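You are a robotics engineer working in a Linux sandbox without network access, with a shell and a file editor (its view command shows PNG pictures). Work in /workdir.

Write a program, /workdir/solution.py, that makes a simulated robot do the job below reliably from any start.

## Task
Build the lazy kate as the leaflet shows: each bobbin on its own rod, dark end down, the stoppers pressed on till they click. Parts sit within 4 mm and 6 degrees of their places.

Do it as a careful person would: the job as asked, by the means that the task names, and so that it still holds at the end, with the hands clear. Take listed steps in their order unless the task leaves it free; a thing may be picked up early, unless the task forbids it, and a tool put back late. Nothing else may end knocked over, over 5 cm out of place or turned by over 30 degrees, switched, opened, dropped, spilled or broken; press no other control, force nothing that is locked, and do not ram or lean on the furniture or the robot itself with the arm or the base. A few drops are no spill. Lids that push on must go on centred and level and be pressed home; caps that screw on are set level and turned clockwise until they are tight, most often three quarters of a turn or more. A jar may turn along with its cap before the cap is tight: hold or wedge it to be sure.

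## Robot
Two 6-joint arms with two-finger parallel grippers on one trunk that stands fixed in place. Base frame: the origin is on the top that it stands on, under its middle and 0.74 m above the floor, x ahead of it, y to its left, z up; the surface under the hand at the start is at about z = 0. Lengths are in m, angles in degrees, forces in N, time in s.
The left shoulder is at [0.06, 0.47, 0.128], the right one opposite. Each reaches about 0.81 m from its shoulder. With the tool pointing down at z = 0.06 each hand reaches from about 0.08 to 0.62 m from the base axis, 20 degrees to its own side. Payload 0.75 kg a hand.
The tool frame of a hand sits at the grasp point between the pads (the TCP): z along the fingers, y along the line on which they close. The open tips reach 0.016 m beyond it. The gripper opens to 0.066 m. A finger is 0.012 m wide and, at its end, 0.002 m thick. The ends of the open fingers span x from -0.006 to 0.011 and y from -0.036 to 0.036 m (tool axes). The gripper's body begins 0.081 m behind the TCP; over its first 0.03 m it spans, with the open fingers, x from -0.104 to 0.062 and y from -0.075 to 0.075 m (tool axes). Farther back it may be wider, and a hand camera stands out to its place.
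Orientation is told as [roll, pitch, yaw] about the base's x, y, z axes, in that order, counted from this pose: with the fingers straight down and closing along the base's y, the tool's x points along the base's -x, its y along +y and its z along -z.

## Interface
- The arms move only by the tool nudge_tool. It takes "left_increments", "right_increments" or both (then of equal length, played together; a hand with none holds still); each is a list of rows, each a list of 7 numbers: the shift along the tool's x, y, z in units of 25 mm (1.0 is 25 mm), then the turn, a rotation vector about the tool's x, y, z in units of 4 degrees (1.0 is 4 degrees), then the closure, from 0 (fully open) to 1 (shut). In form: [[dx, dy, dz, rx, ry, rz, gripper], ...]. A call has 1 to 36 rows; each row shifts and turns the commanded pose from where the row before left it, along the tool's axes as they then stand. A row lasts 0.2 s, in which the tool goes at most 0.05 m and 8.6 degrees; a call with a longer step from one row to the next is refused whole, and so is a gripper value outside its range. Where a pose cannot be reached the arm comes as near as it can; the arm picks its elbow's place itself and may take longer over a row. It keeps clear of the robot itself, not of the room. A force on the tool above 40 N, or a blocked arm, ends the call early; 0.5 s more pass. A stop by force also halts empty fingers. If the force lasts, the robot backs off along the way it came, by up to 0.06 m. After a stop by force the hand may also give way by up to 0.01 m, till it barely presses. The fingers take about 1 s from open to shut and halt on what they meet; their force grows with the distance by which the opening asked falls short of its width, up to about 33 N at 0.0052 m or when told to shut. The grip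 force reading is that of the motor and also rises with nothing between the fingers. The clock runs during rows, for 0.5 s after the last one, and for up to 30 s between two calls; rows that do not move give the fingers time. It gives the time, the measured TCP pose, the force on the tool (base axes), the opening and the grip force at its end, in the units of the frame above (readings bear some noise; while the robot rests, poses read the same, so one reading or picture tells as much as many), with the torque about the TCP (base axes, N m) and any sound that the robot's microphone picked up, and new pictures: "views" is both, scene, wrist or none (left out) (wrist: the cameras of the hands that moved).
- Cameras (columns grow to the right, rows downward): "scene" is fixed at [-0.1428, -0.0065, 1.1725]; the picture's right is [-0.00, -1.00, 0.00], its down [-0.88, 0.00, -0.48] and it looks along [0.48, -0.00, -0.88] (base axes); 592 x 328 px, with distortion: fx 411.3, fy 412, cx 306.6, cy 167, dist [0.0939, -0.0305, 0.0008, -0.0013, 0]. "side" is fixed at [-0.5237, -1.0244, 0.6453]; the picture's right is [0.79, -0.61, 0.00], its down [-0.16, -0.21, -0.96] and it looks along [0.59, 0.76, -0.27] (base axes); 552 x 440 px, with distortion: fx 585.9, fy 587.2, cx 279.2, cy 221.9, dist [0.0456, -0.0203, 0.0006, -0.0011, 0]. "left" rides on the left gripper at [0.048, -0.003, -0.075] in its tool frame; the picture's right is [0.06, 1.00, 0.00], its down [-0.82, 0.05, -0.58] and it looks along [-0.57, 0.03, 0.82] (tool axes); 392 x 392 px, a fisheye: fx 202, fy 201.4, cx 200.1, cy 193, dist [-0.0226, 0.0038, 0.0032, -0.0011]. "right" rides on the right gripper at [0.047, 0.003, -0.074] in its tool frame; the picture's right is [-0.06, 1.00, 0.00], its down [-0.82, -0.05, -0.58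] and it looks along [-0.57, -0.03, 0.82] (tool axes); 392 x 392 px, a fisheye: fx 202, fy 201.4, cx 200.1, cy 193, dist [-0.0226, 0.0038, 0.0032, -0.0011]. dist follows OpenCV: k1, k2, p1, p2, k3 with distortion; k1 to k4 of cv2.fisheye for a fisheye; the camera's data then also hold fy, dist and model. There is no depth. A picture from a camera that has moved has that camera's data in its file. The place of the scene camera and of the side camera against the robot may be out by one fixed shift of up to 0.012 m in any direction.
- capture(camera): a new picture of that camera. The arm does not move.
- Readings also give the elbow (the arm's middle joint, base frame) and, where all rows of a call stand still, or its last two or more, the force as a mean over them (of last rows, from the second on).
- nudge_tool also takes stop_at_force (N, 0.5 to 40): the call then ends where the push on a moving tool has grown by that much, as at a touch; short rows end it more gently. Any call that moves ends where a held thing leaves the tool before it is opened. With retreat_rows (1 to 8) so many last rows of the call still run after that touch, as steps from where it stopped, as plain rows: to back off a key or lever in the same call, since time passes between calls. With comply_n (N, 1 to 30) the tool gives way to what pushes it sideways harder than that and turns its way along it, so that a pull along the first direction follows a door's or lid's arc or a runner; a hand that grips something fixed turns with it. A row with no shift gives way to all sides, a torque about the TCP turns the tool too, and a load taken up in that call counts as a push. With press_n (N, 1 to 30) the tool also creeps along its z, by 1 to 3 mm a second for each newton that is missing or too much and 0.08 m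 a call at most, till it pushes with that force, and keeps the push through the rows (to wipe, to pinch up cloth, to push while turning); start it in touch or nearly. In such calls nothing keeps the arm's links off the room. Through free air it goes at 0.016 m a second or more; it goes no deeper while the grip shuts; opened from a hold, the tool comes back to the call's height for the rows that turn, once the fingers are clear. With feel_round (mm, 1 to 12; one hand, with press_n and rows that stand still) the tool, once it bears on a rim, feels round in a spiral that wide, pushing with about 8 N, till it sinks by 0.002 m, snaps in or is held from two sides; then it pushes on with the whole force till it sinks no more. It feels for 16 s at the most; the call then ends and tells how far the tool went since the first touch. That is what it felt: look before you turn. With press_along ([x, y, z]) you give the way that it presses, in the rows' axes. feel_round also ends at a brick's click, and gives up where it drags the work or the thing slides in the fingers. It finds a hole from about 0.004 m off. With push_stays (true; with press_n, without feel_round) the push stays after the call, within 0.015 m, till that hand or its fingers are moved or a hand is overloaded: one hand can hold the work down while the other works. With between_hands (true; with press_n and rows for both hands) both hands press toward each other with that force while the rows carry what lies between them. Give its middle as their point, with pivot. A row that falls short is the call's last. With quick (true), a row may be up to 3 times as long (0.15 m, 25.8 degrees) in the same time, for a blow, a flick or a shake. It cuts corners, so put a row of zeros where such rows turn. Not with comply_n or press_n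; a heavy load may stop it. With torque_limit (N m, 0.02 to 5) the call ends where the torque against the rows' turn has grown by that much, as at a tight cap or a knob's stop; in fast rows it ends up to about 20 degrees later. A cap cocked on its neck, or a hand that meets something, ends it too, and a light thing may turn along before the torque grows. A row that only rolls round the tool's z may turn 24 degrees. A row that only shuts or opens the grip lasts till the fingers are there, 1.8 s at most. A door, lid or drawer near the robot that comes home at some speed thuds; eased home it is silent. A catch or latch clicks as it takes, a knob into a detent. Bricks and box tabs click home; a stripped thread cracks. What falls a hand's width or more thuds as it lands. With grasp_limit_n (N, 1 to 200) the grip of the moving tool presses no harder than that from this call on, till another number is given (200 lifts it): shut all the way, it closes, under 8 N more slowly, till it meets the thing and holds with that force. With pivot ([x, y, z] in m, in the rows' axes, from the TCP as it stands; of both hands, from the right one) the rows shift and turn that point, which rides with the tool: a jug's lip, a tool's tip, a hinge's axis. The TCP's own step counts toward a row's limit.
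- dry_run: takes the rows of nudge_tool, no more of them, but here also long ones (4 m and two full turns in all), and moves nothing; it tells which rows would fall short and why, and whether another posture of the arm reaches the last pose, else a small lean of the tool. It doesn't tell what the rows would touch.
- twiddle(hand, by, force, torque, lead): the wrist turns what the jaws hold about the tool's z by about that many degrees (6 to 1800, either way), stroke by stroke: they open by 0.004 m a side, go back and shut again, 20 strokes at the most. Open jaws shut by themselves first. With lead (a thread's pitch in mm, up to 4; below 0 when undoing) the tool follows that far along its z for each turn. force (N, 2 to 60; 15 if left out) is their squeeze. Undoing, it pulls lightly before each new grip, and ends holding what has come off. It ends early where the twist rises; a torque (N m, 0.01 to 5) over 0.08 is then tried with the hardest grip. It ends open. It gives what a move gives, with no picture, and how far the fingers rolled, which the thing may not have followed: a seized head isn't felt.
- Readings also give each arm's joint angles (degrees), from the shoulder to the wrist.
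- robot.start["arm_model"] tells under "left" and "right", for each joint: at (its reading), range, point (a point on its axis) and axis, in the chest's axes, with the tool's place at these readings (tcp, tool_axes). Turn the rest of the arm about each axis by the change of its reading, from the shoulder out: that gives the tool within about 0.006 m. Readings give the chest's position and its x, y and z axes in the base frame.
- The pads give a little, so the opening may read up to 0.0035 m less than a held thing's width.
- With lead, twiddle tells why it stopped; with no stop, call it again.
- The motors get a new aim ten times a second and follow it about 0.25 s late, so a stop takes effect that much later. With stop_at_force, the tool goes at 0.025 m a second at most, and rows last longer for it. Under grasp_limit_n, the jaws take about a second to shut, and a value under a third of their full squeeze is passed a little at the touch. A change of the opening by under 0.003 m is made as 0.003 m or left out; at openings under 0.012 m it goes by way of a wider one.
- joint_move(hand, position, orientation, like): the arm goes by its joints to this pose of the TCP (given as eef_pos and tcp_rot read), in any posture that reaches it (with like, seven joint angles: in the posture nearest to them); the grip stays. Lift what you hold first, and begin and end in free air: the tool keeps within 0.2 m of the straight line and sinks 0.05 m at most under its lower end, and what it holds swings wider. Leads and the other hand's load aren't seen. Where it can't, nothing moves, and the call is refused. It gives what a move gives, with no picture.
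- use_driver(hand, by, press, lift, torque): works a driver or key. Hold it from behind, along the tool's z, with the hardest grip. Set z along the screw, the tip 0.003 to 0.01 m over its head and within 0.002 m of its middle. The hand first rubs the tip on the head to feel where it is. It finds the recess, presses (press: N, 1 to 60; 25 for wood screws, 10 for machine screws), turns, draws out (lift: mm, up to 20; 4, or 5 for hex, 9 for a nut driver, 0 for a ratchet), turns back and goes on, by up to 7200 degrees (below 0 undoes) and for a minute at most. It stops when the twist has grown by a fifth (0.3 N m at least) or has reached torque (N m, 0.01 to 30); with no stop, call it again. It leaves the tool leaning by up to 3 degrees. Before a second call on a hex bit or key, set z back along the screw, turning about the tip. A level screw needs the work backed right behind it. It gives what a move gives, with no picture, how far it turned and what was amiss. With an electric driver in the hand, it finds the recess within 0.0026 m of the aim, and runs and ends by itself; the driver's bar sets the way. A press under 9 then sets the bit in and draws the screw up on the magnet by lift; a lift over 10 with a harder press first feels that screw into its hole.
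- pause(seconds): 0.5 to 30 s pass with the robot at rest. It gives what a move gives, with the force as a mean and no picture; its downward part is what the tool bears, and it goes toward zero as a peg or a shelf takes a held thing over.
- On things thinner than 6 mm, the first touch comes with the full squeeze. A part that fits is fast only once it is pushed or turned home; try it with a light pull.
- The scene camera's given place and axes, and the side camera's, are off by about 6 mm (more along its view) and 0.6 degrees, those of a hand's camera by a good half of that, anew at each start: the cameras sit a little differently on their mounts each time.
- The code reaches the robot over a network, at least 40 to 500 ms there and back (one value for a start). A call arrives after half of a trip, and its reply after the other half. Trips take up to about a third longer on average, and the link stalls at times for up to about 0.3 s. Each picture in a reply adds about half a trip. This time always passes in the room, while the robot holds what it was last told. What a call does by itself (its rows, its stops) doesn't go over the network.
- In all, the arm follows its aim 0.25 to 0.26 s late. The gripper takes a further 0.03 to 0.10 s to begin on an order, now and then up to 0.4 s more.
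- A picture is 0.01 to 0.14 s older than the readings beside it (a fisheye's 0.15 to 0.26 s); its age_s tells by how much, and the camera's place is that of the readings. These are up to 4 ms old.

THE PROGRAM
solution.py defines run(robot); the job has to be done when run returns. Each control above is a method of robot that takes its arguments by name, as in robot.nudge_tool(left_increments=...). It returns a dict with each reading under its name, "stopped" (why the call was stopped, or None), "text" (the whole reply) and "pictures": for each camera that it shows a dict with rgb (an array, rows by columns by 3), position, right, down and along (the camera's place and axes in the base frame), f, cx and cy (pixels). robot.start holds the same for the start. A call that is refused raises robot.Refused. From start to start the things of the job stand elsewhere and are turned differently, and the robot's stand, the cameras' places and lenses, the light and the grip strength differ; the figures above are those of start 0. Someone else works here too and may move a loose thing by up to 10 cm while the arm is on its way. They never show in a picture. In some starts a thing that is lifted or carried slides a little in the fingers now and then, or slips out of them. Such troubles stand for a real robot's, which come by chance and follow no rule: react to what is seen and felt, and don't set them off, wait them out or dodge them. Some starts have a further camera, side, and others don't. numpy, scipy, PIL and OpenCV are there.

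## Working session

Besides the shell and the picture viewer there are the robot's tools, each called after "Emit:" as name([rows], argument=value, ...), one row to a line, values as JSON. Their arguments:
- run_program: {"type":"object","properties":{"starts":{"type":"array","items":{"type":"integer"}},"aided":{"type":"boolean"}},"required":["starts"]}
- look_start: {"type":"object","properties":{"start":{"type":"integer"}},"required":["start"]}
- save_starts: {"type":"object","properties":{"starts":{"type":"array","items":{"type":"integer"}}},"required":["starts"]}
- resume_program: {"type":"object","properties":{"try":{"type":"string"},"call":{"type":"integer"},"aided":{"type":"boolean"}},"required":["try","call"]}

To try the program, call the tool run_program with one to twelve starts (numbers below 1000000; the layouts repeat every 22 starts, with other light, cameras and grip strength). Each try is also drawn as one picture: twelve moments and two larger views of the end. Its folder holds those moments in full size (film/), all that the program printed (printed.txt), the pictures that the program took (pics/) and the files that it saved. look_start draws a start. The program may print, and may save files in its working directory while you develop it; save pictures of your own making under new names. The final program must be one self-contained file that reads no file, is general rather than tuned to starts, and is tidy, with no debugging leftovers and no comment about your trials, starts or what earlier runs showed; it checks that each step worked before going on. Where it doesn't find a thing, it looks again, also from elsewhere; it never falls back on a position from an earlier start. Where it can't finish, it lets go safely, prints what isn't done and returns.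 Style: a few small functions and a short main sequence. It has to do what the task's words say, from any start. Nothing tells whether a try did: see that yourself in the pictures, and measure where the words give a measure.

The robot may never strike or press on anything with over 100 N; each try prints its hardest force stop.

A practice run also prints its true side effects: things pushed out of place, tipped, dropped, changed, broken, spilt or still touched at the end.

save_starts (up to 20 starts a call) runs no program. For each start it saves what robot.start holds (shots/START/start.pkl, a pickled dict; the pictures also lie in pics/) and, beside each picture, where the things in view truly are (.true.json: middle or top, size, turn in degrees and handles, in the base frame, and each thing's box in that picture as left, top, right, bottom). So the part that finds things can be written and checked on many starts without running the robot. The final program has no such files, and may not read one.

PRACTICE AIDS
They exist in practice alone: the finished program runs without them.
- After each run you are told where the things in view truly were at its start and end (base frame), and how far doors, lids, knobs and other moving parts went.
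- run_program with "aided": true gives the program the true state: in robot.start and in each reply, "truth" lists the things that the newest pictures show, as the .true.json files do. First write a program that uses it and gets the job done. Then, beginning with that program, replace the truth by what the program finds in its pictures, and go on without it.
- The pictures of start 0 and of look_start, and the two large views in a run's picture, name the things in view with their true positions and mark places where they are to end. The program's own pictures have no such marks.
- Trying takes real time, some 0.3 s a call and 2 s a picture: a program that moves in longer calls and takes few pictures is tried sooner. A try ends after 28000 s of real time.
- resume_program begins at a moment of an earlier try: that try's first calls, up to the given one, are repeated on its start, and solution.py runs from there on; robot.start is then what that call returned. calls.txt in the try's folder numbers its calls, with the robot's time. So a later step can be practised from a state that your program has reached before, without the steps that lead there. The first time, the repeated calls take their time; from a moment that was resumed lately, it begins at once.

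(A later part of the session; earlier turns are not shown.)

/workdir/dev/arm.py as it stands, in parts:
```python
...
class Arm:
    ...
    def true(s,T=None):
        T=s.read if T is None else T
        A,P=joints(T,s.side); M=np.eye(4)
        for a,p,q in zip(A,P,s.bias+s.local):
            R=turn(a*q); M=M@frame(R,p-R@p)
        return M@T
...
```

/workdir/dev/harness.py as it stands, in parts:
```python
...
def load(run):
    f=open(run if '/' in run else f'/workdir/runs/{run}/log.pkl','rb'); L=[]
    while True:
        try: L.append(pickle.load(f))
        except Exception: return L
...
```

```bash
cd /workdir; cat src/70_finding.py src/90_main.py
```

```text
# ---------------------------------------------------------------- finding things

# Places, azimuths and tilts from which the left hand searches; the right one takes their mirror images.
LOOKOUTS = [((.2, .17, .24), -75, 20), ((.3, .26, .24), -5, 10), ((.17, .08, .2), -30, 15), ((.16, .3, .24), -100, 5),
            ((.33, .4, .22), 0, 0)]


def grid(*ranges):
    return np.stack(np.meshgrid(*[np.arange(*limits) for limits in ranges]), -1)


def find_board(place, picture):
    """Lay the board, and with it all that is fixed around it, where the scene picture shows it."""
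    camera = Camera(picture).mask_black()
    x, y, turn = grid((.15, .5, .012), (-.25, .3, .012), (-.3, .31, .05)).reshape(-1, 3).T
    poses, mount, results = frame(np.c_[x, y, 0 * x]) @ spin(UP, turn), camera.place, []
    scores = resemblance([camera], BOARD.spots, poses)[0]
    for _ in range(5):
        best = scores.argmax()
        place.board.place, camera.place = poses[best], mount
        scores[np.hypot(x - x[best], y - y[best]) < .025] = -np.inf
        freedoms = [loose(place.board, 12, 0, 0, 2.5), loose(camera, 2, 8, .2, .2)]
        results.append((fit([camera], place.scene(), place.scene(), freedoms, (10, 4, 2), 60)[1], place.board.place))
    match, place.board.place = max(results, key=lambda result: result[0])
    return match > .45


def overview(place):
    camera = Camera(place.robot.capture(camera="scene")["pictures"]["scene"]).mask_black()
    fit([camera], place.scene(), place.scene(), [loose(camera, 8, 10, .7, .7)], (10, 3, 2))
    return camera


def floor_under(place, points):
    return np.max([body.shape.top(apply(inv(body.pose()), points)) for body in (place.board, place.base)], 0)


def at_rest(place, shape, poses):
    """These poses, lowered or raised till the shape rests on what lies below."""
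    points = apply(poses, shape.outline(X)[0][::3])
    return frame((floor_under(place, points) - points[..., 2]).max(1)[:, None] * UP) @ poses


def lying(count):
    return spin(UP, np.linspace(0, 2 * np.pi, count, False)) @ spin(Y, np.pi / 2)


def postures(shape, count):
    """Standing, upside down and lying in so many directions, with the heart of the shape at the origin."""
    return np.array([np.eye(4), spin(Y, np.pi), *lying(count)]) @ inv(shape.heart())


def peaks(spots, votes, count, width):
    """The spots with the most votes, but not too many in one place."""
    for _ in range(count):
        best = votes.argmax()
        yield spots[best]
        votes[norm(spots - spots[best], axis=1) < max(width, 20 * MM)] *= .85
        votes[best] = -1


def likely_poses(place, part, cameras):
    """The part standing, upside down and lying, wherever it seems to stand or its chief colour stands out."""
    colour, width = int(part.shape.spots[0, 6]), part.kind.width
    step, others = np.clip(width / 4, 3 * MM, 10 * MM), [other for other in place.parts() if other is not part]
    floor = apply(place.board.pose(), grid((-.34, .2, step), (-.56, .56, step), (0, 1))[:, :, 0])
    floor[..., 2] = floor_under(place, floor)
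    spots, votes = floor + UP * min(width, part.kind.height) * .55, 0
    for camera in cameras:
        pixels, seen = camera.sees(spots, [place.base] + others)
        like = sample(camera.likeness[..., colour].copy(), pixels) * seen
        votes = votes + ndimage.gaussian_filter(like, .8) - .8 * ndimage.uniform_filter(like, int(3 * width / step))
    spots = spots.reshape(-1, 3)
    chosen = list(peaks(spots, votes.ravel(), 90, width))
    if part.kind is BOBBINS:
        chosen += peaks(spots, resemblance(cameras, part.shape.spots, frame(floor.reshape(-1, 3)))[0] + .3, 20, width)
    poses = frame(np.array(chosen)[:, None]) @ postures(part.shape, int(12 + 330 * part.kind.height))
    return at_rest(place, part.shape, poses.reshape(-1, 4, 4))


def gap(bodies, points):
    return np.min([body.shape.distance(apply(inv(body.pose()), points)) for body in bodies], 0)


def shows(place, part, cameras):
    """How like its chief colour the pictures are where the part should be, and how much of that is in sight."""
    (score,), (sight,) = resemblance(cameras, part.shape.chief(), part.pose()[None], place.scene(part))
    return score / (sight + 1e-6) + .3, sight


def agreement(place, part, cameras):
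    return fit(cameras, [part], place.scene(), [part.freedom(.2)], [2], 0)[1]


def judge(place, part, cameras):
    """How well the part's edges and colours agree with the pictures: about 1 if it is there, 0 if not."""
    match = agreement(place, part, cameras)
    (score,), (sight,) = resemblance(cameras, part.shape.spots, part.pose()[None], place.scene(part))
    return (match * min(1, sight / .25) + 1.5 * score / (sight + .3)) * min(1, shows(place, part, cameras)[0] / .2)


def locate(place, part, cameras, poses):
    """Starting from the best of these poses, lay the part where the pictures show it, and tell how well they do."""
    heart, others, results = part.shape.heart(), place.scene(part), []
    hearts, least = (poses @ heart)[:, :3, 3], min(part.kind.width, part.kind.height) / 4
    scores = resemblance(cameras, part.shape.spots, poses)[0] - 9 * (gap(others, hearts) < least)
    tilt = .08 * (part.kind.height > 50 * MM)
    spread = np.array([.004, .004, .003 + part.kind.height / 15, tilt, tilt, .1]) * (np.arange(80) > 0)[:, None]
    for _ in range(min(5, len(poses))):
        best = scores.argmax()
        pose = poses[best] @ heart
        scores[(norm(hearts - hearts[best], axis=1) < part.kind.width) & (poses[:, :3, 2] @ pose[:3, 2] > .7)] = -np.inf
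        for size in (1, 1, .6, .4, .2):
            steps = twist(RANDOM.normal(size=spread.shape) * spread * size)
            tried = frame(pose[:3, 3], steps[:, :3, :3] @ pose[:3, :3]) @ frame(steps[:, :3, 3]) @ inv(heart)
            tried = at_rest(place, part.shape, tried)
            pose = tried[resemblance(cameras, part.shape.spots, tried)[0].argmax()] @ heart
        part.put(pose @ inv(heart))
        for scale, reach in ((4, 7), (2, 4)):
            fit(cameras, [part], place.scene(), [part.freedom(scale)], (reach, 2), 40)
        results.append((judge(place, part, cameras) - 9 * (gap(others, part.middle()[None])[0] < least), part.place))
    merit, part.place = max(results, key=lambda result: result[0])
    return merit


def hole_below(place, stopper, camera):
    """How much the picture speaks for the stopper's dark hole being at its lower end and not at its top."""
    pose, vote = stopper.pose(), 0
    for height, sign in [(0, -1), (STOPPERS.height, 1)]:
        points = apply(pose, np.vstack([RING * 1.2 * MM, RING * 2.5 * MM, RING * 7 * MM]) + height * UP)
        pixels, seen = camera.sees(points, place.scene(stopper))
        facing = sign * unit(camera.pose()[:3, 3] - points[0]) @ pose[:3, 2]
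        if facing > .2 and seen.mean() > .8:
            light = np.log(sample(camera.rgb, pixels).mean(1) + .04)
            vote -= sign * facing * np.clip(np.median(light[24:]) - light[:24].min() - .22, -.22, .5)
    return vote


def find_axis(place, stopper, cameras):
    """A stopper is nearly a ball, so each picture since it was found has a vote on how it stands or lies."""
    poses, middle = at_rest(place, STOPPER, frame(stopper.middle()) @ postures(STOPPER, 16)), stopper.middle()
    for camera in cameras:
        weight = shows(place, stopper, [camera])[1] * camera.focal[0] / norm(camera.pose()[:3, 3] - middle)
        for i, pose in enumerate(poses if weight else []):
            stopper.put(pose)
            match = fit([camera], [stopper], place.scene(), [stopper.freedom(2)], (5, 2, 2), 15)[1]
            stopper.votes[i] += weight * (match + .6 * hole_below(place, stopper, camera))
        stopper.put(poses[0])
    stopper.put(poses[stopper.votes.argmax()])
    fit(cameras, [stopper], place.scene(), [stopper.freedom(2)], (6, 3, 2, 2), 30)


def drop_missing(place, cameras):
    """Forget the loose parts that should be in plain sight but are not. Tells whether there were any."""
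    missing = [part for part in place.parts() if not part.seat and not isinstance(part.carrier, Arm)
               and (seen := shows(place, part, cameras))[0] < .1 and seen[1] > .25]
    for part in missing:
        part.forget()
    return bool(missing)


def find(place, part, cameras):
    """Look for the part in the seats that are open, in its holder and then everywhere."""
    homes = [(seat.home(), seat) for seat in place.open_seats() if part in seat.parts and not seat.part]
    homes += [(place.board.pose() @ pose, None) for pose in part.holders]
    for pose, seat in homes:
        part.put(pose, place.base if seat else place.board)
        fit(cameras, [part], place.scene(), [part.freedom()], (5, 2))
        if judge(place, part, cameras) > .6:
            return seat and seat.take(part)
    if locate(place, part, cameras, likely_poses(place, part, cameras)) < .6:
        part.forget()
    elif part.kind is STOPPERS:
        find_axis(place, part, cameras)


def look_out(place, position, azimuth, tilt):
    cameras = []
    for arm in place.arms:
        place.travel(arm, tool(np.multiply(position, (1, arm.side, 1)), azimuth * arm.side, tilt))
        cameras += place.look([arm])
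        place.park(arm)
    return cameras


def survey(place):
    """Search for the parts whose places are not known, from more and more sides."""
    for arm in place.arms:
        place.park(arm)
    cameras = place.look(place.arms) + [overview(place)]
    drop_missing(place, cameras)
    for lookout in LOOKOUTS:
        if place.lost():
            cameras += look_out(place, *lookout)
        for part in sorted(place.lost(), key=lambda part: -part.kind.width):
            find(place, part, cameras)


# ---------------------------------------------------------------- the job

def advance(place):
    """Do the next thing: press a stopper, seat a part, or move one to where it can be gripped for that."""
    if drop_missing(place, [overview(place)]):
        survey(place)
    seats = [seat for seat in place.open_seats() if not seat.part]
    for seat in place.open_seats():
        if seat.part and not (seat.part.failures and seats):
            return press(place, seat.part)
    part, seat, arm, grip, spot = next_move(place, seats)
    try:
        pick(place, arm, part, grip)
        if spot is None:
            insert(place, arm, part, seat)
        else:
            put_down(place, arm, [spot])
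    except Trouble:
        part.failures += 1
        raise


def let_go(place, arm):
    """Leave what the hand holds in its seat or on a free spot, and back off with open fingers."""
    arm.note(place.robot.pause(seconds=1.5))
    part = arm.load
    if part and arm.width < .5 * part.kind.width:
        arm.load = part.forget()
    elif part and part.seat:
        return release(place, arm, part.seat.home(), place.base)
    elif part:
        place.least = .35
        spots = free_spots(place, part, 40)
        return put_down(place, arm, np.vstack([raised(spots, height) for height in (0, 10 * MM, 25 * MM)]))
    if arm.closure and arm.pose()[2, 3] < .2:
        arm.grip(min(arm.width + 15 * MM, OPEN))
        arm.move(backed(arm.pose(), 40 * MM))


def set_up(place):
    find_board(place, place.robot.start["pictures"]["scene"])
    for arm in place.arms:
        place.park(arm)
    place.ready = any(find_board(place, place.robot.capture(camera="scene")["pictures"]["scene"]) for _ in range(3))
    if not place.ready:
        raise Trouble("the board is not found")


def inspect(place):
    """Look the kate over from both sides, for the bobbins and the stoppers on top of them."""
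    for arm in place.arms:
        place.park(arm)
    cameras = look_out(place, *LOOKOUTS[2])
    for seat in place.steps[3] + place.steps[2]:
        fit(cameras, [seat.part], place.scene(), [seat.part.freedom(2)], (6, 2))
        off = norm(seat.part.middle() - seat.plumb(seat.kind.height / 2 - seat.kind.depth)[:3, 3])
        if off > 4 * MM or judge(place, seat.part, cameras) < .4:
            seat.part.forget()
            raise Trouble(f"{seat.name} is not seen in its place")


def build(place):
    if not place.ready:
        set_up(place)
    for arm in place.arms:
        let_go(place, arm)
    survey(place)
    while place.open_seats():
        advance(place)
    inspect(place)


def run(robot):
    place = Workplace(robot)
    for _ in range(6):
        try:
            build(place)
            break
        except Trouble as trouble:
            print(f"Trying again, as {trouble}.")
    for step, arm in itertools.product((let_go, Workplace.park), place.arms):
        with contextlib.suppress(Trouble):
            step(place, arm)
    undone = [seat.name for step in place.steps for seat in step if not seat.done()]
    print(f"Not done: {', '.join(undone)}." if undone else "The lazy kate is built.")
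```

```bash
cd /workdir; cat src/80_skills.py; cat solution.py build.py; cat dev/shim.py dev/ed.py dev/res.py dev/st.py
```

```text
# ---------------------------------------------------------------- planning

def strain(arm, tools):
    return .2 * norm(arm.inverse(tools)[..., [3, 5]], axis=-1)


def merits(place, arm, tools, opening, bodies, wanted=True):
    """How good it is to go through tools[0], tools[1] and so on, and to back off from the first; -inf without room."""
    rooms = np.full(tools.shape[1:-2], 2.5) * wanted
    for stage in [*tools, backed(tools[0], 25 * MM), backed(tools[0], 55 * MM)]:
        left = rooms >= place.least
        rooms[left] = np.minimum(rooms[left], place.room(arm, arm.inverse(stage[left]), opening, bodies))
    return np.where(rooms >= place.least, rooms - strain(arm, tools[0]), -np.inf)


def grip_merits(place, part, poses, ahead=(), wanted=(True, True)):
    """The merits for each arm, each grip and each turn about the part, with the part going through these poses."""
    tools = poses[:, None, None] @ TURNS @ part.kind.grips[:, None]
    return np.array([merits(place, arm, tools, part.kind.opening, [*place.scene(part), *ahead], np.reshape(grips, (-1, 1)))
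                     for arm, grips in zip(place.arms, wanted)])


def lifting(pose):
    return raised(pose, np.array([0, 25, 50]) * MM)


def sliding(seat, drop):
    return seat.plumb(np.linspace(drop - seat.kind.depth, 30 * MM, 5))


def free_spots(place, part, count):
    """Poses in which the part would stand or lie on level ground, well clear of all else."""
    spots = apply(place.board.pose(), RANDOM.uniform((-.24, -.3, 0), (.07, .3, 0), (30 * count, 3)))
    postures = [np.eye(4)] * 12 * (part.kind is not RODS) + list(lying(12)) * (part.kind is not PADS)
    poses = frame(spots) @ RANDOM.choice(postures, len(spots)) @ frame(-UP * part.kind.height / 2)
    poses = at_rest(place, part.shape, poses)
    points = apply(poses, part.shape.outline(X)[0][::5])
    around = (points[:, :, None] + TURNS[::9, :3, 0] * 15 * MM).reshape(len(poses), -1, 3)
    clear = gap([place.base, place.fixtures[-1], *place.scene(part)[4:]], points).min(1) > 35 * MM
    return poses[clear & (np.ptp(floor_under(place, around), axis=1) == 0)][:count]


def plan(place, part, seat, ahead=()):
    """Merit, arm and grip to take the part to its seat, or else to a spot from which it can be taken there.

    With bodies that are still ahead, it is always taken to a spot which they will leave free.
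    """
    costs = part.kind.costs + RANDOM.normal(size=(2, len(part.kind.costs))) * .3 * part.failures
    here = grip_merits(place, part, lifting(part.pose()))
    there = np.max([grip_merits(place, part, sliding(seat, drop)).max(2) - 20 * drop for drop in part.kind.drops], 0)
    options = [(np.minimum(here.max(2), -np.inf if ahead else there) - costs, None)]
    if np.isneginf(options[0][0]).all() and np.isfinite(here).any():
        for spot in free_spots(place, part, 120):
            between = grip_merits(place, part, lifting(spot), ahead, np.isfinite(here.max(2)) | np.isfinite(there)).max(2)
            onward = max((np.minimum(between, there) - costs).max(), -9) - .7 * (lean(spot) > 1)
            apart = min(gap(place.scene(part)[4:] + [place.base], spot[None, :3, 3])[0], .12)
            options.append((np.minimum(here.max(2), between) - costs + onward + 8 * apart - 7, spot))
    merit, spot = max(options, key=lambda option: option[0].max())
    arm, grip = np.unravel_index(merit.argmax(), merit.shape)
    return merit.max(), place.arms[arm], TURNS[here[arm, grip].argmax()] @ part.kind.grips[grip], spot


def next_move(place, seats):
    """Part, seat, arm, grip and spot for the next move. Bobbins that the rods would wall in are fetched first."""
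    wishes = [(seat, [part for part in seat.parts if part.place is not None and not part.seat], ()) for seat in seats]
    for seat in place.steps[2] * (seats == place.steps[0]):
        bobbin, ahead = seat.parts[0], [place.columns]
        if bobbin.place is not None and grip_merits(place, bobbin, lifting(bobbin.pose()), ahead).max() < 1.3:
            wishes.insert(0, (seat, [bobbin], ahead))
    for place.least, (seat, parts, ahead) in itertools.product((1, .65, .35), wishes):
        plans = [(*plan(place, part, seat, ahead), part) for part in parts]
        merit, arm, grip, spot, part = max(plans, key=lambda option: option[0], default=[-np.inf] * 5)
        if merit > -np.inf:
            return part, seat, arm, grip, spot
    raise Trouble(f"no part for {seats[0].name} is found or can be reached")


# ---------------------------------------------------------------- handling parts

def pick(place, arm, part, grip):
    """Take the part with this grip, once a close look has shown that it lies as was thought."""
    place.park(place.other(arm))
    arm.closure, planned = 1 - part.kind.opening / OPEN, part.pose()
    place.travel(arm, backed(planned @ grip, 55 * MM))
    cameras = place.look([arm], part, scale=2)
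    if part.kind is STOPPERS:
        find_axis(place, part, cameras)
    if judge(place, part, cameras) < .4:
        part.forget()
    if drop_missing(place, cameras) or part.place is None or part.pose()[:3, 2] @ planned[:3, 2] < .94:
        raise Trouble(f"things are not as they were by the {part.name}")
    turns = np.einsum("nij,ij->n", (part.pose() @ TURNS)[:, :3, :3], planned[:3, :3])
    part.place = part.place @ TURNS[turns.argmax()]
    for distance in (25 * MM, 0):
        arm.move(backed(part.pose() @ grip, distance), 8 * MM)
        arm.learn_lag()
        place.look([arm], part)
    for attempt in range(4):
        miss = (inv(arm.pose()) @ part.pose() @ grip)[:3, 3]
        if norm(miss) < 2.5 * MM or attempt == 3:
            break
        arm.run_in(part.pose() @ grip, -15 * MM * arm.pose()[:3, 2])
        arm.learn_lag(.7)
        place.look([arm], part)
    arm.grip(0, grasp_limit_n=part.kind.squeeze)
    if not .5 * part.kind.width < arm.width < part.kind.width + 3 * MM:
        raise Trouble(f"the {part.name} is not between the fingers")
    part.place, part.carrier, arm.load = frame(miss * (1, 0, 1)) @ inv(grip), arm, part
    arm.move(raised(arm.pose(), 50 * MM), 8 * MM)
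    place.look([arm], part, scale=3)


def aligned(arm, target):
    """The tool's pose that brings what it holds to the target with the least turn."""
    pose = arm.load.pose()
    turn = twist(np.r_[0, 0, 0, np.cross(pose[:3, 2], target[:3, 2])])
    return frame(target[:3, 3]) @ turn @ frame(-pose[:3, 3]) @ arm.pose()


def carry(place, arm, ways):
    """Bring what the hand holds to the top of the best of these ways down. Returns its number and the tool's poses."""
    part = arm.load
    tools = np.swapaxes(ways, 0, 1)[:, :, None] @ TURNS @ inv(part.place)
    merit = merits(place, arm, tools, part.kind.opening, place.scene(part)) - .5 * np.arange(len(ways))[:, None]
    if np.isneginf(merit).all():
        raise Trouble(f"there is no room to set the {part.name} down as it is held")
    way, turn = np.unravel_index((merit + RANDOM.normal(size=len(TURNS)) * .4 * part.failures).argmax(), merit.shape)
    place.travel(arm, tools[-1, way, turn])
    return way, tools[::-1, way, turn]


def release(place, arm, pose, carrier=None):
    """Let go of the part, which then comes to rest in this pose, and back off."""
    part, arm.load = arm.load, None
    part.put(pose, carrier)
    arm.grip(part.kind.opening)
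    arm.move(backed(arm.pose(), 55 * MM), 10 * MM)


def put_down(place, arm, spots):
    part = arm.load
    spot = spots[carry(place, arm, np.array([lifting(spot) for spot in spots]))[0]]
    for height in (25 * MM, 8 * MM):
        place.look([arm], part)
        arm.move(aligned(arm, raised(spot, height)), 8 * MM)
        arm.learn_lag()
    place.look([arm], part)
    arm.move(aligned(arm, raised(spot, -1.5 * MM)), 4 * MM)
    release(place, arm, at_rest(place, part.shape, part.pose()[None])[0])
    place.look([arm], part, scale=2)


def line_up(place, arm, part, seat, aside):
    """Bring the part just above the mouth, so far aside of where that is seen."""
    for attempt, height in enumerate(np.array([12, 4, 4, 4, 4, 4]) * MM):
        arm.run_in(aligned(arm, seat.pose(height) @ frame(aside)), 12 * MM * UP)
        place.look(place.arms, part, seat.host())
        if norm((seat.offset(part) - aside)[:2]) < (.8 + .1 * attempt) * MM:
            return arm.learn_lag(1)
        arm.learn_lag(max(1 / (attempt + 1), .4))


def thread(place, arm, part, seat):
    """Lower the part's end into the mouth, or else try a little to each side. Tells whether it went in."""
    for aside in np.vstack([np.zeros((2, 3)), RING[::4] * 1.5 * MM]):
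        line_up(place, arm, part, seat, aside)
        arm.move(frame(-(seat.offset(part)[2] + 6 * MM) * seat.pose(0)[:3, 2]) @ arm.pose(), 3 * MM)
        place.look(place.arms, part, seat.host())
        if seat.offset(part)[2] < -3 * MM:
            return True
        arm.move(raised(arm.pose(), 10 * MM))
        place.look(place.arms, part, seat.host(), scale=3)
    return False


def lower(place, arm, part, seat, drop):
    """Slide the part down till it is so far above its seat, or goes no farther."""
    end, above = drop - part.kind.depth, np.inf
    while end + 2 * MM < seat.offset(part)[2] < above - 1.5 * MM:
        above = seat.offset(part)[2]
        arm.move(aligned(arm, seat.plumb(max(above - 35 * MM, end))), 6 * MM)
        place.look(place.arms, part, seat.host())


def present(place, arm, part, seat):
    """Carry the part over its seat and have the other hand watch. Returns the height from which to let it go."""
    way, tools = carry(place, arm, np.array([sliding(seat, drop) for drop in part.kind.drops]))
    place.watch(place.other(arm), arm, tools[::2], seat.pose(np.array([-12, -2, 5, 12]) * MM)[:, :3, 3])
    cameras = place.look(place.arms, part, seat.host(), scale=3)
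    if part.kind is STOPPERS and sum(hole_below(place, part, camera) for camera in cameras) < -.1:
        part.place = part.place @ frame(UP * STOPPERS.height) @ spin(Y, np.pi)
    if lean(part.pose()) > 30 * DEG:
        raise Trouble(f"the {part.name} is held the wrong way up")
    return part.kind.drops[way]


def insert(place, arm, part, seat):
    """Put what the hand holds in its seat, and see that it is there."""
    clicks = place.clicks()
    drop = present(place, arm, part, seat)
    while not thread(place, arm, part, seat):
        part.failures += 1
        if part.failures % 3 == 0:
            raise Trouble(f"the {part.name} does not go in")
        place.park(place.other(arm))
        drop = present(place, arm, part, seat)
    seat.take(part)
    lower(place, arm, part, seat, drop)
    release(place, arm, seat.home(), place.base)
    part.clicked = place.clicks() > clicks
    if judge(place, part, place.look(place.arms, part)) < .4:
        part.forget()
        raise Trouble(f"the {part.name} is not in its seat")


def press(place, stopper):
    """Push on the stopper's top with the shut fingertips, harder and harder, till it clicks."""
    def touching(height):
        return frame(stopper.middle() + UP * (STOPPERS.height / 2 + height))
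    stances = np.array([tool((0, 0, 0), azimuth, tilt) @ frame(-FINGERTIP)
                        for azimuth in range(0, 360, 10) for tilt in (15, 25, 35)])
    tools = touching(np.array([[0], [.03]]))[:, None] @ stances
    merit = np.array([merits(place, arm, tools, 0, place.scene(stopper)) + np.tile((.4, .2, 0), 36) for arm in place.arms])
    best, stance = np.unravel_index(merit.argmax(), merit.shape)
    arm, stance, clicks = place.arms[best], stances[stance], place.clicks()
    place.park(place.other(arm))
    arm.closure = 1.
    place.travel(arm, touching(30 * MM) @ stance)
    for height in (15 * MM, 5 * MM):
        place.look([arm], stopper)
        arm.move(touching(height) @ stance, 6 * MM)
        arm.learn_lag()
    place.look([arm], stopper)
    top = touching(0)
    with contextlib.suppress(Trouble):
        for force in range(2, 35, 4):
            if place.clicks() == clicks:
                arm.move(top @ stance, 3 * MM, arm.yielding(-UP * force, top[:3, 3]))
    arm.move(raised(top, 30 * MM) @ stance, 4 * MM)
    stopper.clicked = place.clicks() > clicks
    if not stopper.clicked:
        stopper.failures += 1
        raise Trouble("a stopper does not click")
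import sys, shutil; sys.path.insert(0,'/workdir/dev')
from shim import dev_run
shutil.copy('/workdir/kate.py','kate_used.py')
def run(robot): dev_run(robot)
import glob
open('/workdir/kate.py','w').write(''.join(open(f).read() for f in sorted(glob.glob('/workdir/src/*.py'))))
from harness import *
import kate as K
from kate import *
class Still:
    Refused=Exception
    def __init__(s,S):
        import json
        s.start=pickle.load(open(f'/workdir/shots/{S}/start.pkl','rb')); s.truth=json.load(open(f'/workdir/shots/{S}/pics/000_scene.true.json'))['things']
    def joint_move(s,**k): raise Exception()
def spy(robot,out='spy.txt',pics='looks',dump='states.pkl'):
    """write truth next to the estimates, and keep pictures of the looks"""
    F=open(out,'w') if out else sys.stdout; state={}; D=open(dump,'wb') if dump else None
    if pics: os.makedirs(pics,exist_ok=True)
    def say(*a): print(f'[{robot.n} {robot.time:.0f}s]',*a,file=F,flush=True)
    def versus(p):
        if p.place is None: return p.name+' lost'
        t=near(robot.truth,p.name.split()[-1],p.middle()); s=f'{p.name} l{lean(p.pose())/DEG:.1f}'
        return s+(f'/{t["tilt"]} e{(p.middle()-t["centre"])*1e3}' if t else '')
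    old=Workplace.look; oldfit=K.fit
    def fit(*a,**k): state['fit']=r=oldfit(*a,**k); return r
    K.fit=fit
    def look(s,arms,*parts,**k):
        before=[a.pose() for a in arms]; oc=Arm.camera; shots={a:oc(a) for a in arms}; Arm.camera=lambda a:shots[a]
        if dump:
            for o in (s,*s.arms): o.robot=None
            replies=[a.reply for a in s.arms]
            for a in s.arms: a.reply=None
            pickle.dump((robot.n,s,arms,parts,k,[pack({'pictures':r['pictures']})['pictures'] if a in arms else None for a,r in zip(s.arms,replies)],robot.truth),D); D.flush()
            for o in (s,*s.arms): o.robot=robot
            for a,r in zip(s.arms,replies): a.reply=r
        try: cams=old(s,arms,*parts,**k)
        finally: Arm.camera=oc
        state['P']=s; f=state['fit']
        moved=' '.join('%.0f'%(norm(a.pose()[:3,3]-b[:3,3])*1e3) for a,b in zip(arms,before))
        extra=''
        if state.get('seat') and parts and isinstance(parts[0].carrier,Arm): extra=f"@{(inv(state['seat'].pose(0))@parts[0].pose())[:3,3]*1e3} F{parts[0].carrier.force}"
        say('  look',''.join(a.hand[0] for a in arms),'%d %.2f'%f,'d',moved,'; '.join(versus(p) for p in parts if isinstance(p,Part)),extra)
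        if pics: cv2.imwrite(f'{pics}/{robot.n:04d}.jpg',tile([show(c,s.scene(),s.scene(),1.5,f'{robot.n}') for c in cams],len(cams)))
        return cams
    Workplace.look=look
    def wrap(name,before=None,after=None):
        f=getattr(K,name)
        def g(*a,**k):
            if before: before(*a,**k)
            try: r=f(*a,**k)
            except Trouble as e:
                if not getattr(e,'told',0): say('TROUBLE in',name,e); e.told=1
                raise
            if after: after(r,*a,**k)
            return r
        setattr(K,name,g)
    def picking(P,arm,part,grip):
        state['seat']=None; t=part.pose()@grip; say('PICK',part.name,arm.hand,(part.middle()*1e3).round(),'grip %.0f az %.0f tilt %.0f'%(np.degrees(np.arccos(-grip[2,2])),heading(t[:3,2])/DEG,np.degrees(np.arccos(-t[2,2]))),'least',P.least)
    wrap('pick',picking,lambda r,P,arm,*a:say('  width',arm.width))
    wrap('insert',lambda P,arm,part,seat:(state.update(seat=seat),say('INSERT',seat.name)),lambda r,P,arm,part,seat:say('SEATED',brief(near(robot.truth,part.name.split()[-1],part.middle())),part.clicked))
    wrap('carry',None,lambda r,P,arm,ways:say('  way',r[0],'az %.0f'%(heading(r[1][0][:3,2])/DEG)))
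    wrap('put_down',lambda P,arm,spots:(state.update(seat=None),say('PUT',arm.load.name,(spots[0][:3,3]*1e3).round(),round(lean(spots[0])/DEG))))
    wrap('press',lambda P,s:say('PRESS'),lambda r,P,s:say('PRESSED'))
    wrap('survey',lambda P:say('SURVEY'),lambda r,P:say('  found','; '.join(versus(p) for p in P.kit if not p.seat)))
    wrap('inspect',lambda P:say('INSPECT'),lambda r,P:say('  seen','; '.join(versus(p) for p in P.kit[6:])))
    wrap('next_move'); wrap('let_go'); wrap('find_board',None,lambda r,P,pic:say('board',r,P.board.place[:2,3]*1e3))
    wrap('locate',None,lambda r,P,p,*a:say('  locate %.2f'%r,versus(p)))
    def judged(r,P,p,cams):
        if sys._getframe(2).f_code.co_name!='locate': say('  judge %.2f'%r,'shows %.2f %.2f'%shows(P,p,cams))
    wrap('judge',None,judged)
    wrap('drop_missing',lambda P,cams:say('  stock',' '.join('%s %.2f/%.1f'%(p.name[:2],*s) for p in P.parts() if not p.seat and (s:=shows(P,p,cams))[1]>.1)))
    oy=Arm.yielding
    def yielding(s,force,point): say('  push',-force[2],'F',s.force); return oy(s,force,point)
    Arm.yielding=yielding
    return state
def dev_run(robot,past=None,upto=10**9):
    import traceback
    robot=Proxy(robot,past,upto); spy(robot)
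    try: K.run(robot)
    except Exception: traceback.print_exc(limit=-3,file=sys.stdout)

def sub(path,pairs):
    path='/workdir/src/'+path if '/' not in path else path
    s=open(path).read()
    for a,b in pairs:
        assert s.count(a)==1,(path,s.count(a),a)
        s=s.replace(a,b)
    open(path,'w').write(s)
def between(path,start,end,new):
    path='/workdir/src/'+path
    s=open(path).read(); i=s.index(start); j=s.index(end,i+1) if end else len(s); open(path,'w').write(s[:i]+new+s[j:])
def build():
    import os; os.system('python3 /workdir/build.py')
"""short report of a batch"""
from moves import *
for d in sorted(glob.glob(f'/workdir/runs/{sys.argv[1]}*')):
    S=open(d+'/spy.txt').read().split('\n'); P=open(d+'/printed.txt').read().strip().split('\n')
    print(os.path.basename(d),P[-1][:60],'| picks',sum('] PICK' in l for l in S),'puts',sum('] PUT' in l for l in S),'looks',sum('  look' in l for l in S))
    for l in [l for l in S if 'TROUBLE' in l or 'SURVEY' in l][1:7]: print('   ',l[:170])
    for l in [l for l in moves(d+'/log.pkl') if 'snap' not in l and 'board' not in l and 'base' not in l and '[647' not in l and 'new at [32' not in l][:5]: print('  ',l[:170])
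"""load the states dumped before each look"""
from shim import *
def states(run,want=None):
    f=open(f'/workdir/runs/{run}/states.pkl','rb')
    while True:
        try: n,P,arms,parts,k,pics,truth=pickle.load(f)
        except EOFError: return
        if want and not want(n): continue
        P.board.shape,P.base.shape=BOARD,BASE
        for p in P.kit: p.shape={'rod':ROD,'felt pad':PAD,'stopper':STOPPER}.get(p.name) or bobbin_shape(p.name.split()[0]); p.votes=np.zeros(18); p.kind={'rod':RODS,'felt pad':PADS,'stopper':STOPPERS}.get(p.name,BOBBINS)
        shots={a:unpack({'pictures':p})['pictures'][a.hand] for a,p in zip(P.arms,pics) if p}
        yield n,P,arms,parts,k,shots,truth
```

```bash
cd /workdir; ls runs | tail -15; ls shots/2/pics; python3 - <<'E'
import json
for S in (2,3,9,10,11,12,13,16,18,20):
    T=json.load(open(f'/workdir/shots/{S}/pics/000_scene.true.json'))['things']
    for t in T:
        if 'bobbin' in t['name'] or 'stopper' in t['name']:
            if t.get('tilt',0)>2: print(S,{k:t[k] for k in t if k in('name','centre','middle','tilt','top')})
print(T[0])
print([t['name'] for t in T])
E
```

```text
018_start16
018_start5
018_start7
019_start0
019_start1
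019_start10
019_start11
019_start12
019_start16
019_start2
019_start20
019_start3
019_start4
019_start8
019_start9
000_left.json
000_left.png
000_left.true.json
000_right.json
000_right.png
000_right.true.json
000_scene.json
000_scene.png
000_scene.true.json
000_side.json
000_side.png
000_side.true.json
2 {'name': 'spinning bobbin', 'centre': [0.469, -0.071, 0.054], 'tilt': 11}
3 {'name': 'spinning bobbin', 'centre': [0.467, 0.07, 0.055], 'tilt': 11}
9 {'name': 'spinning bobbin', 'centre': [0.469, -0.006, 0.057], 'tilt': 4}
10 {'name': 'spinning bobbin', 'centre': [0.383, -0.299, 0.054], 'tilt': 10}
10 {'name': 'spinning bobbin', 'centre': [0.471, -0.012, 0.054], 'tilt': 10}
10 {'name': 'wooden stopper', 'centre': [0.151, 0.136, 0.012], 'tilt': 94}
11 {'name': 'spinning bobbin', 'centre': [0.463, -0.056, 0.055], 'tilt': 13}
12 {'name': 'spinning bobbin', 'centre': [0.447, -0.295, 0.054], 'tilt': 11}
13 {'name': 'spinning bobbin', 'centre': [0.451, -0.142, 0.058], 'tilt': 8}
16 {'name': 'spinning bobbin', 'centre': [0.47, 0.075, 0.054], 'tilt': 10}
16 {'name': 'wooden stopper', 'centre': [0.158, -0.023, 0.013], 'tilt': 180}
18 {'name': 'spinning bobbin', 'centre': [0.468, -0.106, 0.055], 'tilt': 11}
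20 {'name': 'spinning bobbin', 'centre': [0.452, -0.178, 0.058], 'tilt': 11}
20 {'name': 'spinning bobbin', 'centre': [0.144, -0.172, 0.026], 'tilt': 90}
{'name': 'steel rod', 'centre': [0.365, 0.255, 0.088], 'size': [0.012, 0.012, 0.15], 'yaw': -90.0, 'tilt': 0, 'foot_top_z': [0.013, 0.163], 'box': [215, 166, 226, 188]}
['steel rod', 'felt brake pad', 'spinning bobbin', 'steel rod', 'felt brake pad', 'spinning bobbin', 'steel rod', 'felt brake pad', 'spinning bobbin', 'wooden stopper', 'wooden stopper', 'wooden stopper', 'napkin basket', 'leaflet', 'lazy kate base', 'lazy kate board']
```

View /workdir/shots/2/pics/000_scene.png

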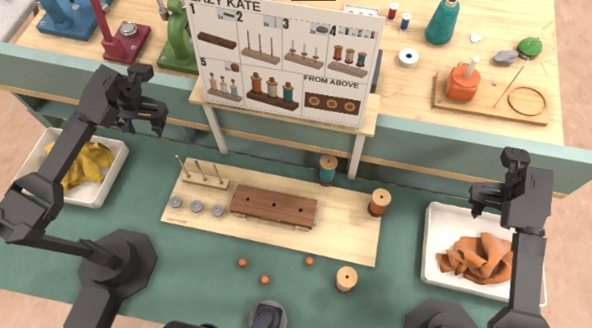

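```bash
cd /workdir; cat up.py | head -20; python3 -c "
import cv2
a=cv2.imread('shots/2/pics/000_side.png'); print(a.shape)
cv2.imwrite('v/a.jpg',cv2.resize(a[100:330,150:500],None,fx=2.6,fy=2.6,interpolation=cv2.INTER_CUBIC))"; grep -n "teal" runs/019_start2/spy.txt | head -30 | cut -c1-200
```

```text
import sys,cv2
# up.py in out scale [x0 y0 x1 y1]
im=cv2.imread(sys.argv[1]); s=float(sys.argv[3])
if len(sys.argv)>4:
    x0,y0,x1,y1=map(int,sys.argv[4:8]); im=im[y0:y1,x0:x1]
cv2.imwrite(sys.argv[2],cv2.resize(im,None,fx=s,fy=s,interpolation=cv2.INTER_CUBIC))
(440, 552, 3)
9:[16 36s]   locate 0.96 teal bobbin l9.4/11 e[ 4.6 -2.8  0.6]
14:[16 36s]   found rod l0.0/0 e[ 4.6 -3.2 -0. ]; rod l0.0/0 e[ 4.6 -3.2 -0. ]; rod l0.0/0 e[ 4.7 -3.2 -0. ]; felt pad l0.0/0 e[ 4.6 -3.2 -0. ]; felt pad l0.0/0 e[ 4.6 -3.2 -0. ]; felt pad l0.0/0 e[ 4
182:[338 712s] PICK teal bobbin right [474. -74.  55.] grip 45 az 5 tilt 36 least 1
183:[341 729s]   look r 488 0.65 d 1 teal bobbin l10.6/11 e[ 3.9 -2.7  0.3] 
186:[343 732s]   look r 420 0.64 d 1 teal bobbin l10.5/11 e[ 4.  -3.1  0.2] 
187:[345 735s]   look r 227 0.57 d 0 teal bobbin l11.2/11 e[ 3.8 -2.8  0.2] 
188:[348 740s]   look r 306 0.53 d 15 teal bobbin l11.4/59 e[ 5.5 -3.2 -3.1] 
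190:[348 740s] INSERT the right teal bobbin
192:[354 776s]   look lr 1702 0.60 d 2 3 teal bobbin l2.8/53 e[  4.7  -4.9 -10.6]; rod l0.5/0 e[ 4.2 -3.5  1.1] @[ 2.3 -5.2 19.3] F[-0.2 -0.8  1.2]
193:[357 782s]   look lr 1732 0.60 d 1 2 teal bobbin l0.2/56 e[  4.9  -6.  -10.8]; rod l0.3/0 e[ 4.3 -3.4  1.1] @[-0.  -3.1  8.1] F[4.8 4.3 0.5]
194:[360 788s]   look lr 1717 0.61 d 1 1 teal bobbin l1.6/55 e[ 5.1 -6.2 -9.1]; rod l0.2/0 e[ 4.6 -3.3  1.1] @[-0.5  3.3  7.8] F[0.5 1.5 1.1]
195:[363 794s]   look lr 1749 0.60 d 0 1 teal bobbin l1.6/58 e[ 5.5 -7.5 -8. ]; rod l0.3/0 e[ 4.6 -3.1  1.1] @[-0.  -2.2  4.9] F[3.8 4.  0.8]
196:[366 800s]   look lr 1730 0.61 d 0 1 teal bobbin l0.4/56 e[ 5.4 -6.3 -8.2]; rod l0.2/0 e[ 4.4 -3.1  1.1] @[1.1 0.9 6.7] F[0.5 0.2 0.9]
197:[369 806s]   look lr 1742 0.61 d 0 1 teal bobbin l0.8/57 e[ 5.1 -7.1 -8.4]; rod l0.4/0 e[ 4.2 -2.9  1.1] @[ 0.3 -1.2  1.4] F[ 4.3  3.9 -0.7]
198:[372 812s]   look lr 1729 0.59 d 0 1 teal bobbin l1.9/56 e[ 4.7 -7.8 -5.3]; rod l0.8/0 e[ 3.7 -2.8  1.1] @[-1.5  0.2  8.6] F[ 0.5 -0.1  1.8]
199:[375 817s]   look lr 1742 0.59 d 0 1 teal bobbin l2.9/57 e[ 5.2 -7.9 -4.3]; rod l1.0/0 e[ 3.4 -2.7  1.1] @[-0.2  0.6 -3.3] F[1.2 0.7 1.6]
200:[378 823s]   look lr 1742 0.61 d 0 0 teal bobbin l0.5/60 e[ 5.5 -8.3 -1.9]; rod l3.8/5 e[ 6.4 -3.6  1. ] @[  3.2  -6.4 -30.2] F[ 0.4 -1.2  5.1]
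201:[381 828s]   look lr 1652 0.53 d 0 3 teal bobbin l4.5/93 e[  6.9  -7.7 -25. ]; rod l3.3/5 e[ 8.2 -3.2  1. ] @[  2.2   4.4 -54.6] F[1.6 1.3 9. ]
202:[384 833s]   look lr 1549 0.44 d 0 3 teal bobbin l1.0/64 e[  8.1  -1.7 -49.2]; rod l3.9/7 e[ 8.2 -4.3  1. ] @[  3.2   0.7 -80.2] F[-0.5 -2.   9.7]
203:[387 838s]   look lr 1505 0.44 d 0 5 teal bobbin l3.1/49 e[  4.4   9.  -53.7]; rod l3.9/8 e[ 7.2 -6.1  1. ] @[  3.5   5.1 -95.3] F[ 0.6 -6.2 16.1]
204:[390 843s]   look lr 1475 0.42 d 0 2 teal bobbin l1.9/51 e[  2.7   4.4 -50.5]; rod l4.0/8 e[ 9.1 -5.7  0.9] @[   5.9   -1.4 -101.7] F[ 0.8 -4.5 13.2]
205:[393 847s]   look lr 1466 0.43 d 0 4 teal bobbin l4.1/50 e[  7.3   3.5 -51.8]; rod l4.1/9 e[ 9.2 -6.4  0.9] @[  10.     1.5 -104.7] F[-0.3 -5.3 14.2]
206:[396 851s]   look lr 1454 0.43 d 0 3 teal bobbin l2.4/52 e[  5.2  -0.6 -53.3]; rod l4.2/10 e[10.2 -6.3  0.9] @[   6.1   -4.5 -107.7] F[-1.8 -6.8 13.4]
207:[399 855s]   look lr 1426 0.44 d 0 5 teal bobbin l2.0/52 e[  8.9  -4.  -52.6]; rod l4.5/10 e[ 8.5 -7.   1.9] @[  10.    -8.9 -107.4] F[ -3.3 -13.1  14.5]
208:[403 861s]   look lr 1735 0.59 d 0 2 teal bobbin l1.7/0 e[ -0.5 -78.9   0.6] 
210:[403 861s] TROUBLE in insert the teal bobbin is not in its seat
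217:[417 903s]   locate 0.89 teal bobbin l89.5/90 e[ 5.  -3.  -1.1]
218:[417 903s]   found teal bobbin l89.5/90 e[ 5.  -3.  -1.1]; orange bobbin l0.6/0 e[ 4.2 -3.1  0.8]; stopper l0.1/0 e[ 4.7 -3.3 -0.1]; stopper l0.1/0 e[ 4.2 -3.4 -0.2]; stopper l0.0/0 e[ 4.1 -4.6 -1
220:[418 903s] PICK teal bobbin right [ 383. -150.   34.] grip 90 az -61 tilt 1 least 1
221:[421 916s]   look r 404 0.69 d 1 teal bobbin l91.5/90 e[ 4.  -2.6  0.5] 
```

View /workdir/v/a.jpg

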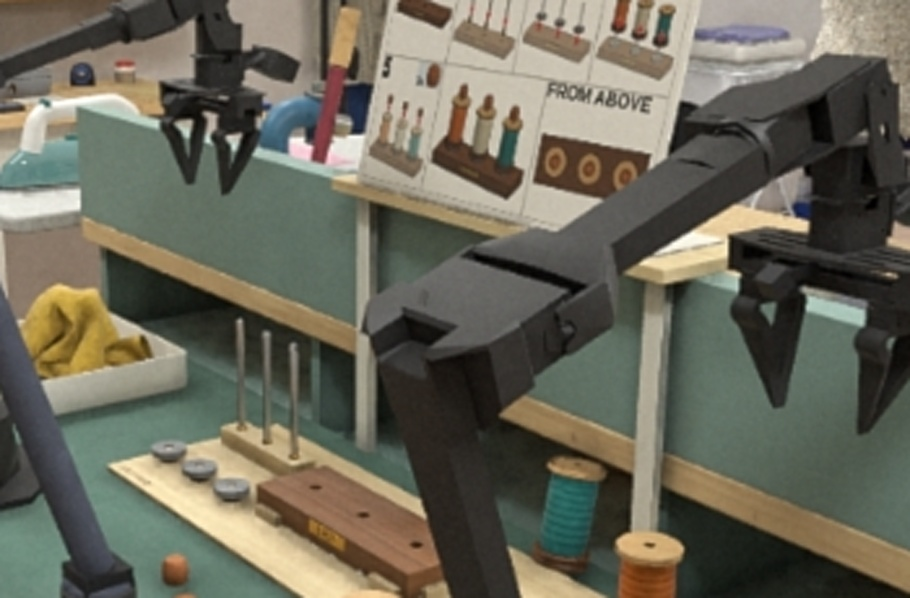

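```bash
cd /workdir; cat dev/m5.py; echo ------; cat dev/m9.py; echo ------; cat dev/harness.py; echo -----; cat dev/det9.py; echo ----; cat dev/moves.py dev/m7.py; du -sh runs; df -h /workdir | tail -1
```

```text
from st import *
run=sys.argv[1]; ns=eval(sys.argv[2]); ims=[]
class R: n=0;time=0
for n,P,arms,parts,k,shots,truth in states(run,lambda n:n in ns):
    P.board.shape=BOARD; Arm.camera=lambda a:a.view(shots[a])
    t=time.time(); cams=P.look(arms,*parts,**eval(sys.argv[3]) if sys.argv[3:] else k)
    tr=near(truth,parts[0].name.split()[-1],parts[0].middle())
    print(n,'%.1fs'%(time.time()-t),parts[0].name,(parts[0].middle()-tr['centre'])*1e3,'lean %.1f/%s'%(lean(parts[0].pose())/DEG,tr['tilt']),'agree %.2f'%agreement(P,parts[0],cams))
    ims+=[show(c,P.scene(),P.scene(),1.5,str(n)) for c in cams]
cv2.imwrite('/workdir/v/a.jpg',tile(ims[:4],2))
------
from st import *
import glob,collections
# stopper axis at pick looks; agreement of held parts
H=collections.defaultdict(list)
for run in sys.argv[1:]:
  out=''
  for n,P,arms,parts,k,shots,truth in states(run):
    if not parts: continue
    p=parts[0]; held=isinstance(p.carrier,Arm); Arm.camera=lambda a:a.view(shots[a])
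    if held and (k.get('scale')==3 or n%5==0):
        cams=P.look(arms,*parts,**k); t=near(truth,p.name.split()[-1],p.middle()); bad=abs(lean(p.pose())/DEG-t['tilt'])>10
        H[p.name.split()[-1],len(arms),bad].append((agreement(P,p,cams),judge(P,p,cams)))
    elif p.name=='stopper' and k.get('scale')==2 and not p.seat and not held:
        cams=P.look(arms,*parts,**k); find_axis(P,p,cams); t=near(truth,'stopper',p.middle()); v=np.sort(p.votes)[::-1]
        out+=' | %d %.0f/%d m%.2f z%.1f'%(n,lean(p.pose())/DEG,t['tilt'],(v[0]-v[1])/(v[0]+1e-9),(p.middle()[2]-t['centre'][2])*1e3)
  print(run,out,flush=True)
np.set_printoptions(precision=2)
for k in sorted(H): A=np.array(H[k]); print(k,len(A),'agree',np.percentile(A[:,0],[0,5,50,100]),'judge',np.percentile(A[:,1],[0,5,50,100]))
------
"""logging proxy, replay and drawing for development"""
import sys,pickle,re,time,os; sys.path[:0]=['/workdir','/workdir/dev']
import numpy as np,cv2
np.set_printoptions(precision=1,suppress=True,linewidth=200)
def pack(r):
    r=dict(r)
    if r.get('pictures'): r['pictures']={k:{**p,'rgb':cv2.imencode('.png',np.asarray(p['rgb']),[cv2.IMWRITE_PNG_COMPRESSION,1])[1]} for k,p in r['pictures'].items()}
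    return r
def unpack(r):
    r=dict(r)
    if r.get('pictures'): r['pictures']={k:{**p,'rgb':cv2.imdecode(p['rgb'],1)} for k,p in r['pictures'].items()}
    return r
def load(run):
    f=open(run if '/' in run else f'/workdir/runs/{run}/log.pkl','rb'); L=[]
    while True:
        try: L.append(pickle.load(f))
        except Exception: return L
class End(BaseException): pass
class Refused(Exception): pass
class Proxy:
    """logs to log.pkl; the first `upto` calls come from the log of run `past`"""
    def __init__(s,robot=None,past=None,upto=10**9):
        s.robot=robot; s.wall=[]; s.n=0; s.past=load(past)[:upto+1] if past else []; s.Refused=robot.Refused if robot else Refused
        s.start=unpack(s.past[0][2]) if past else robot.start; s.truth=s.start.get('truth',[]); s.time=0
        s.f=open('log.pkl','wb') if robot else None; s.write('start',{},s.start); s.on_live=None
    def write(s,*e):
        if s.f: pickle.dump((e[0],e[1],pack(e[2]) if isinstance(e[2],dict) else e[2]),s.f); s.f.flush()
    def __getattr__(s,name):
        def call(**k):
            s.n+=1
            if s.n<len(s.past):
                nm,k0,r=s.past[s.n]
                if nm!=name or set(k0)!=set(k): print('REPLAY DIVERGES at',s.n,nm,list(k0),name,list(k)); raise End()
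                k=k0; r=unpack(r) if isinstance(r,dict) else r
            elif not s.robot: raise End()
            else:
                t=time.time()
                try: r=getattr(s.robot,name)(**k); s.wall.append((time.time()-t,r.get('time',s.time)-s.time,len(r.get('pictures') or ())))
                except s.robot.Refused as e: r=str(e)
            s.write(name,k,r)
            if isinstance(r,str): print('REFUSED',name,r[:200]); raise s.Refused(r)
            if r.get('truth'): s.truth=r['truth']
            s.time=r.get('time',s.time); return r
        return call
def said(text): return [l for l in text.split('\n') if l and not re.match(r'(left|right)_|time|chest|(left|right) joints',l)]
def near(truth,name,p):
    L=[t for t in truth if name in t['name']]; return min(L,key=lambda t:np.linalg.norm(np.array(t['centre'])-p)) if L else None
def brief(t): return t and (t['centre'],t['tilt'],t['foot_top_z'])
def tile(ims,n):
    H=max(i.shape[0] for i in ims);W=max(i.shape[1] for i in ims)
    ims=[cv2.copyMakeBorder(np.ascontiguousarray(i),0,H-i.shape[0],0,W-i.shape[1],0) for i in ims]
    while len(ims)%n: ims.append(ims[0]*0)
    return np.vstack([np.hstack(ims[i:i+n]) for i in range(0,len(ims),n)])
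def show(cam,bodies,scene,s=2,text='',col=(0,0,255),extra=()):
    import kate as K
    im=cv2.resize((255*cam.rgb[...,::-1]**.8).astype(np.uint8),None,fx=s,fy=s,interpolation=cv2.INTER_CUBIC)
    items=[]
    for b in bodies:
        P=K.apply(b.pose(),b.shape.outline((K.inv(b.pose())@cam.pose())[:3,3])[0]); u,ok=cam.sees(P,scene); items.append((u[ok],col))
    for P,c in extra: items.append((cam.pixels(K.apply(K.inv(cam.pose()),P)),c))
    for U,c in items:
        for u in U:
            if np.all(np.abs(u)<2000): cv2.circle(im,tuple(int(round(x*16)) for x in (u+0.5)*s-0.5),int(6*s),c,-1,cv2.LINE_AA,4)
    cv2.putText(im,text,(3,14),0,.5,(0,255,255),1); return im
def timing(p):
    W=np.array(p.wall); c=np.linalg.lstsq(np.c_[np.ones(len(W)),W[:,1:]],W[:,0],rcond=None)[0]; print('wall %.0f s: per call %.2f, per sim s %.2f, per picture %.2f; pictures %d'%(W[:,0].sum(),*c,W[:,2].sum()))
-----
from det import *
use=[0,1,2,3,6]
for S in map(int,sys.argv[1:]):
    P=bare(); b,truth,cams=views(S); P.board.place=b
    fit([cams[2]],P.scene(),P.scene(),[loose(cams[2],8,10,.7,.7)],(10,3,2)); cs=[cams[i] for i in use]; out=''
    for p in P.kit[6:]+[Part('stopper',STOPPERS,STOPPER)]:
        m=locate(P,p,cs,likely_poses(P,p,cs)); tr=near(truth,p.name.split()[-1],p.middle()); e=norm(p.middle()-tr['centre'])*1e3
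        out+=' %s %.2f%s'%(p.name[:2],m,'BAD(%d,%d/%d)'%(e,lean(p.pose())/DEG,tr['tilt']) if e>4 or abs(lean(p.pose())/DEG-tr['tilt'])>6 else '')
        if m<.6: p.place=None
    print(S,out,flush=True)
----
"""things that jump while no hand is near"""
from harness import *
import glob
def moves(run):
    L=load(run); last={}; out=[]; hands=None; names=('bobbin','stopper','rod','pad','base','board')
    for n,(nm,k,r) in enumerate(L):
        if not isinstance(r,dict): continue
        if 'left_eef_pos' in r: hands=np.array([r['left_eef_pos'],r['right_eef_pos']]); t=r['time']
        if r.get('stopped'): out.append(f'  {n} STOP {r["stopped"][:90]}')
        if r.get('heard'): out.append(f'  {n} heard {r["heard"]}')
        if not r.get('pictures'): continue
        for name in names:
            now=[np.array(x['centre']) for x in r.get('truth',[]) if name in x['name']]
            old=last.setdefault(name,[])
            for c in now:
                if not old or min(np.linalg.norm(c-o) for o in old)>.012:
                    d=np.linalg.norm(hands-c,axis=1).min()
                    if n>8 and d>.075: out.append(f'  {n} t{t:.0f} {name} new at {c*1e3} hand {d*1e3:.0f} mm away')
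                    old.append(c)
    return out
if __name__=='__main__':
  for d in sorted(glob.glob(f'/workdir/runs/{sys.argv[1]}*')):
    print(os.path.basename(d)); print('\n'.join(moves(d+'/log.pkl')[:int(sys.argv[2])]))
from st import *
ims=[]; Z=6
for a in sys.argv[1:]:
  run,ns=a.split(':'); ns=eval(ns+',')
  for n,P,arms,parts,k,shots,truth in states(run,lambda n:n in ns):
    Arm.camera=lambda a:a.view(shots[a]); cams=P.look(arms,*parts,**k)
    for c in cams:
        u=c.pixels(apply(inv(c.pose()),parts[0].middle()[None]))[0]; d=norm(parts[0].middle()-c.pose()[:3,3]); Z=round(d*42,1); x,y=np.clip(u*Z-(150,150),0,int(392*Z)-300).astype(int)
        im=show(c,[],[],Z)
        Q=apply(parts[0].pose(),parts[0].shape.outline((inv(parts[0].pose())@c.pose())[:3,3])[0]); U,ok=c.sees(Q,P.scene())
        for q in (U[ok]+.5)*Z-.5: cv2.circle(im,tuple(np.rint(q).astype(int)),1,(255,0,0),-1)
        ims.append(cv2.putText(im[y:y+300,x:x+300].copy(),str(n),(3,14),0,.5,(0,255,255),1))
cv2.imwrite('/workdir/v/a.jpg',tile(ims[:8],4))
5.9G	runs
/dev/vda        252G  7.4G   74G  10% /
```

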